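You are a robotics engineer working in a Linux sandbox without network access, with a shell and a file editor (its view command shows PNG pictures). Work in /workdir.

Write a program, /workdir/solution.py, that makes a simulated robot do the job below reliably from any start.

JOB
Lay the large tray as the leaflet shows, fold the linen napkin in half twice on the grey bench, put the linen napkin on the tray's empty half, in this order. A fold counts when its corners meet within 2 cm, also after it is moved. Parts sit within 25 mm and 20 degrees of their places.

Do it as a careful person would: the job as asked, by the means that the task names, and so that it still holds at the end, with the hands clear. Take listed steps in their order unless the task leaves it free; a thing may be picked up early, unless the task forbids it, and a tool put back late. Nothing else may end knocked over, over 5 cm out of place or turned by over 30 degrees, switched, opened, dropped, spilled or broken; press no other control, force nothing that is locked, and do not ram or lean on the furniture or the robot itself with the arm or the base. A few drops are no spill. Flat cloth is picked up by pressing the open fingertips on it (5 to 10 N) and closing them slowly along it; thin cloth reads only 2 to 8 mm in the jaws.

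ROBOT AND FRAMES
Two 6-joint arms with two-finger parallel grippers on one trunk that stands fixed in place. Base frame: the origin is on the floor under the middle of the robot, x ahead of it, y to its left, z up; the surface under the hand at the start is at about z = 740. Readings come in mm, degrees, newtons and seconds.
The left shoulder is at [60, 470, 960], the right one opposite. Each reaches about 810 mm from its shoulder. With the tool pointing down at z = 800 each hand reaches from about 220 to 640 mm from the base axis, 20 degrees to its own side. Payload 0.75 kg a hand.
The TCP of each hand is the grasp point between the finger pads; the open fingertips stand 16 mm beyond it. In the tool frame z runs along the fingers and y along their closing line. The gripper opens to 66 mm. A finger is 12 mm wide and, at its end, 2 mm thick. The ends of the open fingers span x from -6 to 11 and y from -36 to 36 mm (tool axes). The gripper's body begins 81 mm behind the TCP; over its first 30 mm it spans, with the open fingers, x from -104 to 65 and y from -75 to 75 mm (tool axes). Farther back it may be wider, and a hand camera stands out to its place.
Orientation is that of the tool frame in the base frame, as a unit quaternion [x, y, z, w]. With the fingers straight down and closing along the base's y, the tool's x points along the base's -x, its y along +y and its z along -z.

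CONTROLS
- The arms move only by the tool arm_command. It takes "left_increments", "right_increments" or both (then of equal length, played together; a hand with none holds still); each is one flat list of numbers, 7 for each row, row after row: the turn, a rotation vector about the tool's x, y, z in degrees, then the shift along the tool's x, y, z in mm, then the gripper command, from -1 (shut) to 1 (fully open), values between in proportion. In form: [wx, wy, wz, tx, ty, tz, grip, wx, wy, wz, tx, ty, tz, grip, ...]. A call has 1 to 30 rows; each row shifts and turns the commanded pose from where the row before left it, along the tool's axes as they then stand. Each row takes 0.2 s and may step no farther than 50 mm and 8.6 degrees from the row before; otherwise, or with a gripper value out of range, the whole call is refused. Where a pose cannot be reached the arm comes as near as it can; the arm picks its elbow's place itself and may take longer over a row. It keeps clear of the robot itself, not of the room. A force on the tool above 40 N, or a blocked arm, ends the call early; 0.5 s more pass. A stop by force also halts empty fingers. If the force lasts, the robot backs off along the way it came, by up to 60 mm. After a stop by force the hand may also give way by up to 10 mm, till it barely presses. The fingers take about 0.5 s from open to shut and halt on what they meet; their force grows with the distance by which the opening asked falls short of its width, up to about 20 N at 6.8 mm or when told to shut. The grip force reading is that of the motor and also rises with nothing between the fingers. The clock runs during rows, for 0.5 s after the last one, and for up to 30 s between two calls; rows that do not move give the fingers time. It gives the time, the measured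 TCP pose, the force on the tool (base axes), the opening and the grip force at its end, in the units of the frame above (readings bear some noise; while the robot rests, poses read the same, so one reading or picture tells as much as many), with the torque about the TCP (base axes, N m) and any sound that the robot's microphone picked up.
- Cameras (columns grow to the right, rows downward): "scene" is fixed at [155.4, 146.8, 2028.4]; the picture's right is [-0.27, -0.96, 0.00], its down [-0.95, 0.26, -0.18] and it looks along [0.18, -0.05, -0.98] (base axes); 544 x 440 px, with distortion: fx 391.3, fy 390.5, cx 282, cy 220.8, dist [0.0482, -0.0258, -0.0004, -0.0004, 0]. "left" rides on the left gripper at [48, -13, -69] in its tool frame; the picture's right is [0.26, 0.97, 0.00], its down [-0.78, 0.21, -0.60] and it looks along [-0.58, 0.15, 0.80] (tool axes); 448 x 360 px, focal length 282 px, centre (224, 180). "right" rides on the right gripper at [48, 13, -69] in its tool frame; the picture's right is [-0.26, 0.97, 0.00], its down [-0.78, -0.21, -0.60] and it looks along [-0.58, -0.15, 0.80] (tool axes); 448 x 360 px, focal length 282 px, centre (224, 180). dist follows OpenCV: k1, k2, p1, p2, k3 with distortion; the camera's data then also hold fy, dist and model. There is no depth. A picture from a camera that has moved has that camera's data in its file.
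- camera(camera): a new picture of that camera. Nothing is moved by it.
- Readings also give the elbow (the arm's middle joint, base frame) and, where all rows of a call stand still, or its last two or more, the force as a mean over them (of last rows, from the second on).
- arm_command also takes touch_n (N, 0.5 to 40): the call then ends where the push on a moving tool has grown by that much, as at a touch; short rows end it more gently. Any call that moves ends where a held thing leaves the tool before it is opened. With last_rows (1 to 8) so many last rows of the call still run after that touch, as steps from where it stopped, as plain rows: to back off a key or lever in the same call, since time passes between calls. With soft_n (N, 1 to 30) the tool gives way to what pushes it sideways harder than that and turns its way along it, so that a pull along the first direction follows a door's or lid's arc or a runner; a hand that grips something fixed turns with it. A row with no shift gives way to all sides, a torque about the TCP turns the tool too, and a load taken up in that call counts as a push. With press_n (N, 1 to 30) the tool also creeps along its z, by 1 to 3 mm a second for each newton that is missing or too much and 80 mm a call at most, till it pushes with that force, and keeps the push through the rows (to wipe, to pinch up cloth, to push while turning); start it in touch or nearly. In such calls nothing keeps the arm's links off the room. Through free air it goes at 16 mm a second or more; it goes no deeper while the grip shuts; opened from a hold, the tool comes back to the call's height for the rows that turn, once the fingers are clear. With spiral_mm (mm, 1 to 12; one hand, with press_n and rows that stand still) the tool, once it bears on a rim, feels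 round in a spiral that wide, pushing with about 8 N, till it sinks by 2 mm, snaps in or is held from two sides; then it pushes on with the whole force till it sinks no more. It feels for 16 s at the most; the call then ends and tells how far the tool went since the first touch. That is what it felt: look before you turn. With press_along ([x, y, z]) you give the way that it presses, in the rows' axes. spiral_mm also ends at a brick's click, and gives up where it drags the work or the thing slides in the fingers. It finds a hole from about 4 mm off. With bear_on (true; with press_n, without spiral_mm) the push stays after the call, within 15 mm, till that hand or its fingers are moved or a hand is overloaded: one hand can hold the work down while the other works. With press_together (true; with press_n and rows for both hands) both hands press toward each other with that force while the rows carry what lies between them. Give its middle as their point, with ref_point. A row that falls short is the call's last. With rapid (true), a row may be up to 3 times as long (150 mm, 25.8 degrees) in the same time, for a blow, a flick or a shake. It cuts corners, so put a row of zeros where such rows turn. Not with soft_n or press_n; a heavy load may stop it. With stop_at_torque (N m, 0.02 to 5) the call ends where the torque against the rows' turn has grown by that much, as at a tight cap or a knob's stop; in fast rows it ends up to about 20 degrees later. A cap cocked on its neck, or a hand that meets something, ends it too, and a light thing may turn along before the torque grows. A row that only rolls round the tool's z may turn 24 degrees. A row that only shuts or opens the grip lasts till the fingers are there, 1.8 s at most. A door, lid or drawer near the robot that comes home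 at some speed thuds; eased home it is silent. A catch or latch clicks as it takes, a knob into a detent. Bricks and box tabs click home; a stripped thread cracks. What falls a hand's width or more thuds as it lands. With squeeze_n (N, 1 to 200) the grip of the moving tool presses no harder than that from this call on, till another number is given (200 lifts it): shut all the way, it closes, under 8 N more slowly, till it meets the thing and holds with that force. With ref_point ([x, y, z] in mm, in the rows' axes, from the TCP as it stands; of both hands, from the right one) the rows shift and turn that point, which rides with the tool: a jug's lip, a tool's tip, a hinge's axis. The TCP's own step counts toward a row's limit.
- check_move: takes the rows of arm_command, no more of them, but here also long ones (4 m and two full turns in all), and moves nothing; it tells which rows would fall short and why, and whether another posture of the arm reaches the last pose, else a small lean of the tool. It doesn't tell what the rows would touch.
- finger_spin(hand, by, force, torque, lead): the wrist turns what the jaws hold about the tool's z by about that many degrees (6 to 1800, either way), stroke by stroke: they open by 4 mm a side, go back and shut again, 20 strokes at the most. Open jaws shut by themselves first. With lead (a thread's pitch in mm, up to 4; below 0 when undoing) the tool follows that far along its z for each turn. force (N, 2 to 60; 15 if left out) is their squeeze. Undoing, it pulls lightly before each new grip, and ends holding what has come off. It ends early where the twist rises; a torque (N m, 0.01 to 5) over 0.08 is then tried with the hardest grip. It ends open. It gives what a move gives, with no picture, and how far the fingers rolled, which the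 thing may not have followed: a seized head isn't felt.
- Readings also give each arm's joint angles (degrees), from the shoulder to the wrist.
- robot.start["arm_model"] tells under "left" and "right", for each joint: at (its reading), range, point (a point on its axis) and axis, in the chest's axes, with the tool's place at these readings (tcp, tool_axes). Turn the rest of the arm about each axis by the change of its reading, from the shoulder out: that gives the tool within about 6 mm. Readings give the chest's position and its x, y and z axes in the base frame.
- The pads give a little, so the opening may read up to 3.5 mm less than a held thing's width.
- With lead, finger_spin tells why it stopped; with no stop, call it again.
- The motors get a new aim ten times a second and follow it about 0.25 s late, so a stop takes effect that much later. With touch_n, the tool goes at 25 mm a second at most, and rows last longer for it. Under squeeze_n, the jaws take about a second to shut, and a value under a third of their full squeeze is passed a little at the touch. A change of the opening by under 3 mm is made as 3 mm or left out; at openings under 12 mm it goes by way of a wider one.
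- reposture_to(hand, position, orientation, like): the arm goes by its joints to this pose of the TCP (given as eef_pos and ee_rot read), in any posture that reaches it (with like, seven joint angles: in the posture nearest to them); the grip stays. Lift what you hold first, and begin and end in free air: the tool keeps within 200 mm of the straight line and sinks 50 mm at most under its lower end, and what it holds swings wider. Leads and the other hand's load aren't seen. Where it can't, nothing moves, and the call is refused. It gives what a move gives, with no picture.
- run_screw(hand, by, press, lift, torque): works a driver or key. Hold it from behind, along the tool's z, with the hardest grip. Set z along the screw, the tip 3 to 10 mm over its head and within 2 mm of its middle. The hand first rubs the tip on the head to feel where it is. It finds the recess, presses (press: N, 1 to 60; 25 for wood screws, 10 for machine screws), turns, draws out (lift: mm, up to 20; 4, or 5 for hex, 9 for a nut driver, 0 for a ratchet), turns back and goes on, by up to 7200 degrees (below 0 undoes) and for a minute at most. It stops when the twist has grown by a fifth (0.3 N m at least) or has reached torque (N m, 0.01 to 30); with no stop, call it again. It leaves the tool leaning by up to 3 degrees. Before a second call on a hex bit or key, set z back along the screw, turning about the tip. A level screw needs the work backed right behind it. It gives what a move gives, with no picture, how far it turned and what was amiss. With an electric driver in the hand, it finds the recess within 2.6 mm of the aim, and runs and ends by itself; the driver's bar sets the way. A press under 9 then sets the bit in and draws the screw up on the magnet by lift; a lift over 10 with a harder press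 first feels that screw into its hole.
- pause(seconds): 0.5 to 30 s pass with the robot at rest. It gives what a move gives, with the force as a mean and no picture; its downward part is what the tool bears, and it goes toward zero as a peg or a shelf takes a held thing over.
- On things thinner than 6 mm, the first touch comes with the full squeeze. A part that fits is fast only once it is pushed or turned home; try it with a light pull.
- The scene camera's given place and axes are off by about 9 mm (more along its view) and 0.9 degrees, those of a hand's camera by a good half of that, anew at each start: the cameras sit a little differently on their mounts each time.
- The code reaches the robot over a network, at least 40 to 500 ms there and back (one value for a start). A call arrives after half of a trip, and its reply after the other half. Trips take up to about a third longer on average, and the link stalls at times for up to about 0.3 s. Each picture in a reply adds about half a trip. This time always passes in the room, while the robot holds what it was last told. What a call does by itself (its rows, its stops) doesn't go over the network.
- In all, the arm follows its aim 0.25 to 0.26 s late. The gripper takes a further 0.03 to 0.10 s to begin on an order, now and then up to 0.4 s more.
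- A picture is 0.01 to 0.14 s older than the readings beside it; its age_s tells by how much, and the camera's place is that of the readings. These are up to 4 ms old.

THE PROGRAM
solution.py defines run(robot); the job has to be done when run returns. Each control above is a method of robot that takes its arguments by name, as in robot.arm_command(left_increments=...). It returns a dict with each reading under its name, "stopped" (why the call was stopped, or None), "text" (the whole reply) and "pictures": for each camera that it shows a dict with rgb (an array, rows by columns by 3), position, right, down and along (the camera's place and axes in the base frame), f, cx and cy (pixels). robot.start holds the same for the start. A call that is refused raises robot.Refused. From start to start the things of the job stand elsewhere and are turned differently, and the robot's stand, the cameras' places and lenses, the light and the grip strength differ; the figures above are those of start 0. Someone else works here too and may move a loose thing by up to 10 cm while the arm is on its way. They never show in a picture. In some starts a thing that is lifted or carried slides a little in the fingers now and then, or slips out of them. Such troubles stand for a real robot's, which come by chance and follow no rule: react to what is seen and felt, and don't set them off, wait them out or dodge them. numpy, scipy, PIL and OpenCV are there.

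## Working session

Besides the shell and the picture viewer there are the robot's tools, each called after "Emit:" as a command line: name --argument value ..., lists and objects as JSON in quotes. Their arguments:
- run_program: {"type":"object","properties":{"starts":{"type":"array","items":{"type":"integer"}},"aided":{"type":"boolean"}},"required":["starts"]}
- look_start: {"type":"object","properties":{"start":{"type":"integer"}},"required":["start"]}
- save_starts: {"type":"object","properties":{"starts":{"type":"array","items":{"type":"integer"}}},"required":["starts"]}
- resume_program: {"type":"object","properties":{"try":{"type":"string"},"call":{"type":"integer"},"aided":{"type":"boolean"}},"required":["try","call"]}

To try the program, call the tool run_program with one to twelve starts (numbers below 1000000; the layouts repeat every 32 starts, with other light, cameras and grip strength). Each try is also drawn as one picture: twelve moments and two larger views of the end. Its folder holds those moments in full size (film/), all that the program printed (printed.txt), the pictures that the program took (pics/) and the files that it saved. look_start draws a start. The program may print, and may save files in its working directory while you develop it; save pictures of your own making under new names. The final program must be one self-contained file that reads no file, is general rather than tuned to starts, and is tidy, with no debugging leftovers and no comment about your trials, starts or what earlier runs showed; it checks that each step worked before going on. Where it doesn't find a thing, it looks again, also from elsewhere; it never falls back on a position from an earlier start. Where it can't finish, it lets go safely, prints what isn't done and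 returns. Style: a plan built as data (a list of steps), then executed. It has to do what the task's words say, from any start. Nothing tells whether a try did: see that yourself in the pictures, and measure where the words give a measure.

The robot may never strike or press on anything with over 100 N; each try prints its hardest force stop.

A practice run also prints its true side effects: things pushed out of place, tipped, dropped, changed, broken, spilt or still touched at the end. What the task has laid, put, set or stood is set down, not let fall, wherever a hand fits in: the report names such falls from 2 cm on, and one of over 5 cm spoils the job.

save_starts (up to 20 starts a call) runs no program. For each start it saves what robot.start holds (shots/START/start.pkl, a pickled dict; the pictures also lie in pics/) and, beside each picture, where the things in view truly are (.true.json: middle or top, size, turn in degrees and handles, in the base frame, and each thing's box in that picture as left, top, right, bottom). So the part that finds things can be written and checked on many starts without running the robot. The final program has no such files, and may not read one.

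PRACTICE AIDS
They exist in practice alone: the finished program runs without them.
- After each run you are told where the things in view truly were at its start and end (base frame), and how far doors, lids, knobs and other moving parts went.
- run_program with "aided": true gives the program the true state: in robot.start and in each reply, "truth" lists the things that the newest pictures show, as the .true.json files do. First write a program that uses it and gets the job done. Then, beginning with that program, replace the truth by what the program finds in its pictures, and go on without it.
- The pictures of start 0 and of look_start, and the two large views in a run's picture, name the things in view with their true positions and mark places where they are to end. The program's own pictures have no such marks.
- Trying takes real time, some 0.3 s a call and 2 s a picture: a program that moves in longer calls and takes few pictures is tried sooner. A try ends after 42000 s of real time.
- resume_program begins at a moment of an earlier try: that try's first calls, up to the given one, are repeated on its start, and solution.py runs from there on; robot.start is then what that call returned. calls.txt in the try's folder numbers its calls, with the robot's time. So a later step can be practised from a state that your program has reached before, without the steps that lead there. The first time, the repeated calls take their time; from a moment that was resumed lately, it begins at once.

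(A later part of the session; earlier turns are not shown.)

```bash
cd /workdir && ls && wc -l src/*.py src_028/*.py src_027/*.py
```

```text
an1.py
an10.py
an11.py
an12.py
an13.py
an14.py
an15.py
an16.py
an17.py
an18.py
an2.py
an3.py
an4.py
an5.py
an6.py
an7.py
an8.py
an9.py
cache.py
cal.json
cam.py
crop.py
dry.py
dv.py
exp.py
exp16.py
exp22.py
exp23.py
exp24.py
exp26.py
exp27.py
exp28.py
fake.py
fk.py
lay.py
lib0.py
lib1.py
lib2.py
lib2_old.py
mk.sh
nt.sh
pics
pre.py
res.sh
runs
sheet.py
shots
solution.py
src
src_027
src_028
start0
t1.py
t10.py
t11.py
t12.py
t13.py
t14.py
t15.py
t2.py
t3.py
t4.py
t5.py
t6.py
t7.py
t8.py
t9.py
tmp
vw.py
   361 src/a_base.py
    71 src/b_see.py
    55 src/c_cal.py
   159 src/d_cloth.py
   237 src/e_dishes.py
    49 src/f_table.py
    58 src/y_dev.py
   359 src_028/a_base.py
    86 src_028/b_see.py
    55 src_028/c_cal.py
   159 src_028/d_cloth.py
   203 src_028/e_dishes.py
    49 src_028/f_table.py
    58 src_028/y_dev.py
   339 src_027/a_base.py
    86 src_027/b_see.py
    60 src_027/c_cal.py
   167 src_027/d_cloth.py
    58 src_027/y_dev.py
  2669 total
```

```bash
cd /workdir && cat src/a_base.py
```

```text
import copy

import cv2
import numpy as np
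from scipy import ndimage
from scipy.optimize import least_squares
from scipy.spatial.transform import Rotation

X, Y, Z = np.eye(3)
BENCH_Z = 740.0
NAPKIN_SIDE = 280.0
TIP = 16.0
FRICTION = np.array([0.15, 0.9, 0.42, 0.15, 0.2, 0.12])
STIFFNESS = np.array([2.5, 3.4, 4.8, 2.0, 3.0, 2.0])
ENOUGH = 9.0


class Trouble(Exception):
    """A step cannot go on as planned."""


def vec(*values):
    return np.array(values, float)


def unit(v):
    return v / np.linalg.norm(v, axis=-1, keepdims=True)


def spin(axis, degrees):
    """Rotation matrices about a unit axis; both may be arrays."""
    cross = np.cross(np.eye(3), axis[..., None, :])
    angle = np.radians(degrees)[..., None, None]
    return np.eye(3) + np.sin(angle) * cross + (1 - np.cos(angle)) * (cross @ cross)


def turn(rotation_vector):
    return Rotation.from_rotvec(np.radians(rotation_vector)).as_matrix()


def turn_of(matrix):
    return np.degrees(Rotation.from_matrix(matrix).as_rotvec())


def heading(v):
    return np.degrees(np.arctan2(v[..., 1], v[..., 0]))


def polar(degrees):
    a = np.radians(degrees)
    return np.stack([np.cos(a), np.sin(a), np.zeros_like(a)], -1)


def wrap(degrees, period=360.0):
    return (degrees + period / 2) % period - period / 2


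def at_height(point, z):
    return point * (X + Y) + Z * z


def gap(a, b):
    """Distance as seen from above."""
    return np.linalg.norm((a - b)[..., :2], axis=-1)


def tool(yaw, pitch=0.0, roll=0.0):
    """Fingers down, swung by pitch toward the heading yaw, then rolled about themselves."""
    return spin(Z, yaw) @ spin(Y, 180 - pitch) @ spin(Z, roll)


def combos(*ranges):
    """Every combination of the values, as one flat array for each range."""
    return [v.ravel() for v in np.meshgrid(*[np.array(r, float) for r in ranges], indexing="ij")]


def row_count(start, end, step, swing):
    shift, angle = np.linalg.norm(end[0] - start[0]), np.linalg.norm(turn_of(start[1].T @ end[1]))
    return int(np.ceil(max(shift / step, angle / swing, 1)))


def between(start, end, count):
    """Evenly spaced poses after the start, up to the end."""
    whole = turn_of(start[1].T @ end[1])
    return [(start[0] + (end[0] - start[0]) * t, start[1] @ turn(whole * t)) for t in np.arange(1, count + 1) / count]


class View:
    """A picture together with its camera's lens and place."""

    def __init__(self, picture):
        self.rgb = np.asarray(picture["rgb"], np.float32)
        self.origin = np.array(picture["position"], float)
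        u, _, vt = np.linalg.svd(np.column_stack([picture["right"], picture["down"], picture["along"]]))
        self.axes = u @ vt
        self.lens = np.array([[picture["f"], 0, picture["cx"] - 0.5],
                              [0, picture.get("fy", picture["f"]), picture["cy"] - 0.5], [0, 0, 1.0]])
        self.distortion = np.array(picture.get("dist", np.zeros(5)), float)
        self.colours = colours(self.rgb)

    def placed(self, origin, axes):
        view = copy.copy(self)
        view.origin, view.axes = origin, axes
        return view

    def shifted(self, change):
        return self.placed(self.origin + change[:3], turn(change[3:6]) @ self.axes)

    def project(self, points):
        q = (points - self.origin) @ self.axes
        depth = np.maximum(q[..., 2], 1.0)
        x, y = q[..., 0] / depth, q[..., 1] / depth
        k1, k2, p1, p2, k3 = self.distortion
        r = np.minimum(x * x + y * y, 1.5)
        scale = 1 + r * (k1 + r * (k2 + r * k3))
        u = x * scale + 2 * p1 * x * y + p2 * (r + 2 * x * x)
        v = y * scale + 2 * p2 * x * y + p1 * (r + 2 * y * y)
        return np.stack([u, v], -1) * self.lens.diagonal()[:2] + self.lens[:2, 2]

    def rays(self, pixels):
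        pixels = np.asarray(pixels, float)
        flat = cv2.undistortPoints(pixels.reshape(-1, 1, 2), self.lens, self.distortion).reshape(pixels.shape)
        return np.concatenate([flat, np.ones(pixels.shape[:-1] + (1,))], -1) @ self.axes.T

    def onto(self, pixels, z):
        rays = self.rays(pixels)
        return self.origin + rays * ((z - self.origin[2]) / rays[..., 2:])


def sample(image, pixels):
    """The image's values at the pixels; NaN outside of it."""
    flat = np.clip(pixels, -9999, 9999).astype(np.float32).reshape(-1, 1, 2)
    values = [cv2.remap(image.astype(np.float32), part, None, cv2.INTER_LINEAR, borderValue=(np.nan,) * 3)
              for part in np.array_split(flat, len(flat) // 30000 + 1)]
    return np.concatenate(values).reshape(pixels.shape[:-1] + image.shape[2:])


class Block:
    """An upright box with rounded corners that the hands keep away from."""

    def __init__(self, centre, yaw, size, top, radius=0.0, hollow=False):
        self.centre, self.axes, self.top, self.radius = centre, spin(Z, yaw), top, radius
        self.half, self.hollow = np.array(size) / 2 - radius, hollow

    def beside(self, points):
        """Distance as seen from above; below 0 inside."""
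        dx, dy = points[..., 0] - self.centre[0], points[..., 1] - self.centre[1]
        u, v = (np.abs(dx * self.axes[0, k] + dy * self.axes[1, k]) - self.half[k] for k in (0, 1))
        return np.sqrt(np.maximum(u, 0) ** 2 + np.maximum(v, 0) ** 2) + np.minimum(np.maximum(u, v), 0) - self.radius

    def distance(self, points):
        return np.maximum(self.beside(points), points[..., 2] - self.top)


PLATFORM = Block(vec(-115, 0, 0), 0, (600, 1300), 842)


def hull(position, axes, opening=66.0):
    """Points on the outside of a hand: both fingers first, then the body, the camera and the wrist."""
    fingers = [(x * (1 + back / 50), side * (opening / 2 + 3 + min(back / 2, 40)), TIP - back)
               for back in (0, 20, 45, 70) for x in (-6, 11) for side in (-1, 1)]
    rail = [(x, y, z) for x in (-30, 30) for y in (-75, -40, 0, 40, 75) for z in (-81, -115)]
    cameras = [(x, y, z) for x, front in ((65, -62), (-65, -81), (-104, -81)) for y in (-30, 0, 30) for z in (front, -140)]
    wrist = [(x, y, -200) for x in (-45, 45) for y in (-45, 45)]
    return position[..., None, :] + np.array(fingers + rail + cameras + wrist) @ np.swapaxes(axes, -1, -2)


def clearance(position, axes, blocks, opening=66.0):
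    """How near a hand at these poses comes to the blocks; the fingers may reach the bench and into hollow blocks."""
    points = hull(position, axes, opening)
    middle, lowest = points.mean(-2), points[..., 2].min(-1)
    gaps = np.array(points[..., 16:, 2].min(-1) - BENCH_Z)
    for block in (PLATFORM, *blocks):
        near = (block.beside(middle) < 200) & (lowest < block.top + 40)
        gaps[near] = np.minimum(gaps[near], block.distance(points[near][:, 16 * block.hollow:]).min(-1))
    return gaps


def ease(arm, position, axes, blocks, opening=66.0):
    """How comfortably poses are reached, in degrees of slack or halves of millimetres of spare room."""
    return np.minimum(arm.slack(position, axes), clearance(position, axes, blocks, opening) / 2)


class Arm:
    """One arm: its kinematics, its calibration, what it was told and what it reads."""

    def __init__(self, name, start):
        self.name = name
        self.side = 1.0 if name == "left" else -1.0
        model = start["arm_model"][name]
        points = np.array(model["point"])
        self.shoulder = points[1] + start["chest position"]
        upper = points[3] - points[1]
        self.upper = np.linalg.norm(upper)
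        self.forearm = np.linalg.norm(points[5] - points[3])
        self.hand = np.linalg.norm(model["tcp"] - points[5])
        self.bend = np.degrees(np.arctan2(upper @ np.cross(model["axis"][1], Z), upper[2])) - model["at"][1]
        self.limits = np.delete(model["range"], 2, axis=0)
        self.errors, self.lean, self.push = np.zeros(12), np.zeros(6), 0.0
        self.read(start)
        self.aim, self.grip = self.reading, 1.0
        camera = View(start["pictures"][name])
        self.mount = self.reading[1].T @ (camera.origin - self.reading[0]), self.reading[1].T @ camera.axes

    def read(self, reply):
        name = self.name
        self.reading = np.array(reply[name + "_eef_pos"], float), Rotation.from_quat(reply[name + "_ee_rot"]).as_matrix()
        self.angles = np.delete(reply[name + "_joint angles"], 2)
        self.width = reply[name + "_width"]
        self.force = np.array(reply.get(name + "_mean force", reply[name + "_contact_force"]))

    def pose_at(self, q):
        """The tool's position and axes at these joint angles."""
        q = np.moveaxis(q, -1, 0)
        swing = spin(Z, -self.side * q[0])
        upper, forearm = swing @ spin(Y, q[1] + self.bend), swing @ spin(Y, q[1] + q[2])
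        axes = forearm @ spin(Z, -self.side * q[3]) @ spin(Y, q[4]) @ spin(Z, -self.side * q[5])
        return self.shoulder + upper[..., 2] * self.upper + forearm[..., 2] * self.forearm + axes[..., 2] * self.hand, axes

    def joints(self, position, axes):
        """Joint angles for tool poses; too far away, those of the arm stretched out toward them."""
        wrist = position - self.hand * axes[..., 2] - self.shoulder
        span, swing = np.linalg.norm(wrist, axis=-1), heading(wrist)
        lean = np.degrees(np.arccos(wrist[..., 2] / span))

        def corner(near, far):
            return np.degrees(np.arccos(np.clip((near ** 2 + span ** 2 - far ** 2) / (2 * near * span), -1, 1)))
        up, fore = lean - corner(self.upper, self.forearm), lean + corner(self.forearm, self.upper)
        m = np.swapaxes(spin(Z, swing) @ spin(Y, fore), -1, -2) @ axes
        pitch = np.degrees(np.arccos(np.clip(m[..., 2, 2], -1, 1)))
        roll = heading(m[..., 2, :] * vec(-1, 1, 0))
        return np.stack([-self.side * swing, up - self.bend, fore - up + self.bend,
                         -self.side * heading(m[..., 2]), pitch, -self.side * roll], -1)

    def slack(self, position, axes):
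        """Degrees left to the nearest joint limit or singular posture at these poses; below 0 out of reach."""
        q = self.joints(position, axes) - self.errors[:6]
        singular = np.stack([(q[..., 2] - self.bend - 12) / 2, q[..., 4] - 8, 120 - abs(q[..., 3])], -1)
        return np.concatenate([q - self.limits[:, 0], self.limits[:, 1] - q, singular], -1).min(-1)

    def corrected(self, pose, q, offsets):
        """The pose to which the joint offsets move a pose that is read at the angles q."""
        p0, axes0 = self.pose_at(q)
        p1, axes1 = self.pose_at(q + offsets)
        return pose[0] + p1 - p0, axes1 @ axes0.T @ pose[1]

    @property
    def pose(self):
        """Where the tool really is."""
        return self.corrected(self.reading, self.angles, self.errors[:6])

    def aim_for(self, q):
        """The aim that brings the joints to rest at the readings q, against their friction, pushing down as set."""
        levers = (self.pose_at(q)[0] - self.pose_at(q + np.eye(6))[0])[:, 2] / np.radians(1000)
        return self.pose_at(q + self.lean * FRICTION + self.push * levers / STIFFNESS)

    def aims_along(self, poses):
        """The present aim, then those that take the tool through the poses."""
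        aims, before = [self.aim], self.joints(*self.reading)
        for pose in poses:
            q = self.joints(*pose) - self.errors[:6]
            self.lean = np.clip(self.lean + wrap(q - before) / 0.15, -1, 1)
            aims.append(self.aim_for(q))
            before = q
        return aims

    def settle(self, depth=0.0):
        """Reckons the present aim from where the arm has come to rest, pressing down by depth."""
        position, axes = self.aim_for(self.joints(*self.reading))
        self.aim = position - Z * depth, axes

    def calibrated(self, view, q, errors):
        """The view of the hand's camera, put where it really was."""
        axes = view.axes @ self.mount[1].T
        position, axes = self.corrected((view.origin - axes @ self.mount[0], axes), q, errors[:6])
        view = view.placed(position + axes @ (self.mount[0] + errors[6:9]), axes @ turn(errors[9:12]) @ self.mount[1])
        view.tool = position, axes
        return view


class Rig:
    """Both arms and the cameras, driven in calibrated base coordinates."""

    def __init__(self, robot):
        self.robot = robot
        self.left, self.right = Arm("left", robot.start), Arm("right", robot.start)
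        self.arms = self.left, self.right
        self.scene_error = np.zeros(6)

    def other(self, arm):
        return self.left if arm is self.right else self.right

    def send(self, rows, **options):
        """Plays rows of (position, axes, grip) as the arms' aims; returns why it stopped, if it did."""
        for first in range(0, len(next(iter(rows.values()))), 30):
            increments = {}
            for arm, poses in rows.items():
                numbers = []
                for position, axes, grip in poses[first:first + 30]:
                    numbers += [*turn_of(arm.aim[1].T @ axes), *(arm.aim[1].T @ (position - arm.aim[0])), grip]
                    arm.aim, arm.grip = (position, axes), grip
                increments[arm.name + "_increments"] = [float(n) for n in numbers]
            self.reply = self.robot.arm_command(**increments, **options)
            for arm in self.arms:
                arm.read(self.reply)
            if self.reply["stopped"] or "press_n" in options:
                for arm in rows:
                    arm.settle(1.7 * options.get("press_n", 0))
            if self.reply["stopped"]:
                return self.reply["stopped"]
        return None

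    def follow(self, paths, step=30.0, swing=6.0, rest=1, touching=False, **options):
        """Moves the arms together through their lists of (position, axes), at most step mm and swing degrees a row."""
        poses = {arm: [arm.pose] for arm in paths}
        for k in range(len(next(iter(paths.values())))):
            legs = {arm: (poses[arm][-1], path[k]) for arm, path in paths.items()}
            count = max(row_count(*leg, step, swing) for leg in legs.values())
            for arm, leg in legs.items():
                poses[arm] += between(*leg, count)
        aims = {arm: arm.aims_along(poses[arm][1:]) for arm in paths}
        rows = {arm: [] for arm in paths}
        for k in range(1, len(next(iter(aims.values())))):
            count = max(row_count(aims[arm][k - 1], aims[arm][k], 48, 8.3) for arm in paths)
            for arm in paths:
                rows[arm] += [(*pose, arm.grip) for pose in between(aims[arm][k - 1], aims[arm][k], count)]
        stopped = self.send({arm: rows[arm] + rows[arm][-1:] * rest for arm in paths}, **options)
        if rest and not touching:
            for arm in paths:
                arm.settle()
        return stopped

    def move(self, arm, position, axes=None, **options):
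        return self.follow({arm: [(position, arm.pose[1] if axes is None else axes)]}, **options)

    def travel(self, goals, blocks=(), rest=1):
        """Swings the hands through free air to these poses, arching over what is in the way."""
        t = np.linspace(0, 1, 13)[1:, None]
        arches = np.sqrt(4 * t * (1 - t)) * vec(0, -1, 0, 0, 0, 0) * vec(0, 6, 12, 20, 30)[:, None, None]
        paths = {}
        for arm, goal in goals.items():
            start, end = arm.joints(*arm.pose), arm.joints(*goal)
            positions, axes = arm.pose_at(start + (end - start) * t + arches)
            room = np.minimum(clearance(positions, axes, blocks), positions[..., 2] - BENCH_Z - TIP)[:, :-1].min(1)
            best = np.argmax(np.minimum(room, 35) - np.arange(len(room)))
            paths[arm] = list(zip(positions[best], axes[best]))
        return self.follow(paths, step=45.0, swing=8.0, rest=rest)

    def jaws(self, arms, *widths, rest=2, **options):
        """Takes the fingers through these openings in mm, one a row."""
        grips = [np.clip(width / 33.0 - 1, -1, 1) for width in (*widths, *widths[-1:] * rest)]
        return self.send({arm: [(*arm.aim, grip) for grip in grips] for arm in arms}, **options)

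    def picture(self, name):
        return View(self.robot.camera(camera=name)["pictures"][name])

    def look(self, arm=None):
        """A new calibrated view from a hand's camera, or from the scene camera."""
        if arm is None:
            return self.picture("scene").shifted(self.scene_error)
        return arm.calibrated(self.picture(arm.name), arm.angles, arm.errors)
```

```bash
cd /workdir && cat src/b_see.py src/c_cal.py
```

```text
def ramp(values, low, high):
    return np.clip((values - low) / (high - low), 0, 1)


def colours(rgb):
    """How green, maroon, wooden and light each pixel is; NaN where the dark robot hides the view."""
    level = np.log(cv2.GaussianBlur(rgb, (0, 0), 0.6) + 4)
    light, tint = level.mean(2), level[..., ::2] - level[..., 1:2]
    plain = (np.linalg.norm(tint, axis=2) < 0.2) & (light > 4.4)
    red, blue = np.moveaxis(tint - (np.median(tint[plain], axis=0) if plain.any() else 0), 2, 0)
    hidden = ndimage.binary_opening((light < 4.0) & (np.hypot(red, blue) < 0.16), iterations=2)
    maps = {"green": ramp(-red - 0.4 * blue, 0.1, 0.3), "maroon": ramp(red, 0.15, 0.35) * ramp(blue, -0.15, 0),
            "wood": ramp(red - 0.5 * blue, 0.15, 0.35), "light": light / 0.25}
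    hidden = ndimage.binary_dilation(hidden, iterations=2)
    return {"grey": ramp(light, 4.2, 4.5) * ramp(np.hypot(red, blue), 0.2, 0.1),
            **{name: np.where(hidden, np.nan, values) for name, values in maps.items()}}


def grid(centre, reach, cell, z):
    xs, ys = (np.arange(-(r // cell), r // cell + 1) * cell + c for c, r in zip(centre[:2], np.broadcast_to(reach, 2)))
    return np.stack([*np.meshgrid(xs, ys, indexing="ij"), np.full((len(xs), len(ys)), z)], -1).reshape(-1, 3)


def rectangle(length, width, z=0.0):
    return vec((1, 1, 1), (-1, 1, 1), (-1, -1, 1), (1, -1, 1)) * vec(length / 2, width / 2, z)


def sides(corners, count, face=Z):
    """Points on the sides of a polygon that runs counter-clockwise round its face, and the ways out of it there."""
    ends = np.roll(corners, -1, axis=0)
    t = (np.arange(count)[:, None] + 0.5) / count
    points = corners[:, None] * (1 - t) + ends[:, None] * t
    return points.reshape(-1, 3), np.repeat(np.cross(unit(ends - corners), face), count, axis=0)


def circle(radius, z):
    out = polar(np.arange(0, 360, 10.0))
    return out * radius + Z * z, out


def contrast(view, colour, insides, outsides):
    """By how much, from -1 to 1, the colour is stronger at the first points than at the second."""
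    inside, outside = (sample(view.colours[colour], view.project(points)) for points in (insides, outsides))
    return np.nan_to_num(np.clip(inside - outside, -1, 1))


def fit(view, edges, places, yaws, step):
    """Score, place and heading with which edges, given as (points, ways out, colour, weight), match the view best."""
    def score(places, yaw, depth):
        total = 0
        for points, outs, colour, weight in edges:
            ends = (places[:, None] + (points + outs * shift) @ spin(Z, yaw).T for shift in (-depth, depth))
            total += weight * contrast(view, colour, *ends).mean(1)
        return total / sum(abs(edge[3]) for edge in edges)

    def best(places, yaws, depth):
        scores = np.array([score(places, yaw, depth) for yaw in yaws])
        yaw, place = np.unravel_index(scores.argmax(), scores.shape)
        return scores.max(), places[place], yaws[yaw]

    places = places[np.isfinite(sample(view.rgb, view.project(places))[:, 0])]
    if not len(places):
        return 0.0, None, None
    _, place, yaw = best(places, yaws, step)
    pixel, turns = np.linalg.norm(place - view.origin) / view.lens[0, 0], np.ptp(yaws[:2]) * vec(0, -1, 1, -2, 2)
    for scale in 0.5 ** np.arange(1, 5):
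        _, place, yaw = best(grid(place, 2.1 * step * scale, step * scale, place[2]),
                             np.unique(yaw + turns * scale), max(step * scale, 0.8 * pixel))
    return score(place[None], yaw, max(2.5, 1.5 * pixel))[0], place, yaw


def park_pose(arm):
    return vec(200, arm.shoulder[1], 1060), tool(0)


def viewpoint(arm, target, blocks, distance, swing=0.0, pitch=0.0):
    """A pose from which the hand's camera has the target in the open part of its picture."""
    toward = heading(target - arm.shoulder)
    turned, lean, farther = combos((0, -20, 20, -40, 40), range(-25, 50, 5), (0, 50, 100))
    axes = spin(np.cross(Z, polar(toward)), -lean) @ tool(toward + swing + turned, pitch)
    position = target - axes @ unit(arm.mount[1] @ vec(0, -0.15, 1)) * (distance + farther[:, None]) - axes @ arm.mount[0]
    eases = np.minimum(ease(arm, position, axes, blocks) - 3, (position[:, 2] - BENCH_Z - 60) / 4)
    best = np.argmax(np.minimum(eases, ENOUGH) - np.abs(turned) / 20 - np.abs(lean) / 10 - farther / 25)
    return position[best], axes[best]


def fit_calibration(rig, sightings, middle, yaw):
    """Joint offsets, camera mounts and the scene camera's place, from pictures of the napkin lying still."""
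    spread = np.r_[np.tile([0.7, 0.3, 0.3, 2.5, 1.5, 3, 5, 5, 5, 0.4, 0.4, 0.4], 2), 6, 6, 10, 0.6, 0.6, 0.6]

    def misfits(x):
        result = []
        for arm, view, q, found in sightings:
            if arm is None:
                view = view.shifted(x[24:30])
            else:
                view = arm.calibrated(view, q, x[:12] if arm is rig.left else x[12:24])
            quarter = round((found["yaw"] - yaw) / 90) * 90
            outline = along(square(middle + vec(x[30], x[31], 0.5), yaw + x[32] + quarter), 30)[0]
            result.append(((view.project(outline) - found["edges"]) * found["normals"]).sum(1)[found["good"]])
        return result

    x = least_squares(lambda x: np.concatenate([*misfits(x), x[:30] / spread]), np.zeros(33), loss="soft_l1").x
    return x, [np.sqrt(np.mean(m ** 2)) for m in misfits(x)]


def calibrate(rig, hint=(480, 0), reach=(330, 560)):
    rig.travel({arm: park_pose(arm) for arm in rig.arms})
    scene = rig.picture("scene")
    found = napkin_edges(scene, hint, reach)
    middle, yaw = found["middle"], found["yaw"]
    sightings = [(None, scene, None, found)]
    for arm in rig.arms:
        for swing, pitch in ((0, 28), (60, 0), (0, 0), (-60, 0)):
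            rig.travel({arm: viewpoint(arm, middle, (), 400, swing * arm.side, pitch)}, rest=4)
            view = rig.picture(arm.name)
            found = napkin_edges(view, middle, 60)
            if found:
                sightings.append((arm, view, arm.angles, found))
        rig.travel({arm: park_pose(arm)})
    x, misfit = fit_calibration(rig, sightings, middle, yaw)
    rig.left.errors, rig.right.errors, rig.scene_error = x[:12], x[12:24], x[24:30]
    note("calibration", x, np.round(misfit, 2).tolist())
    return middle + vec(x[30], x[31], 0), yaw + x[32]
```

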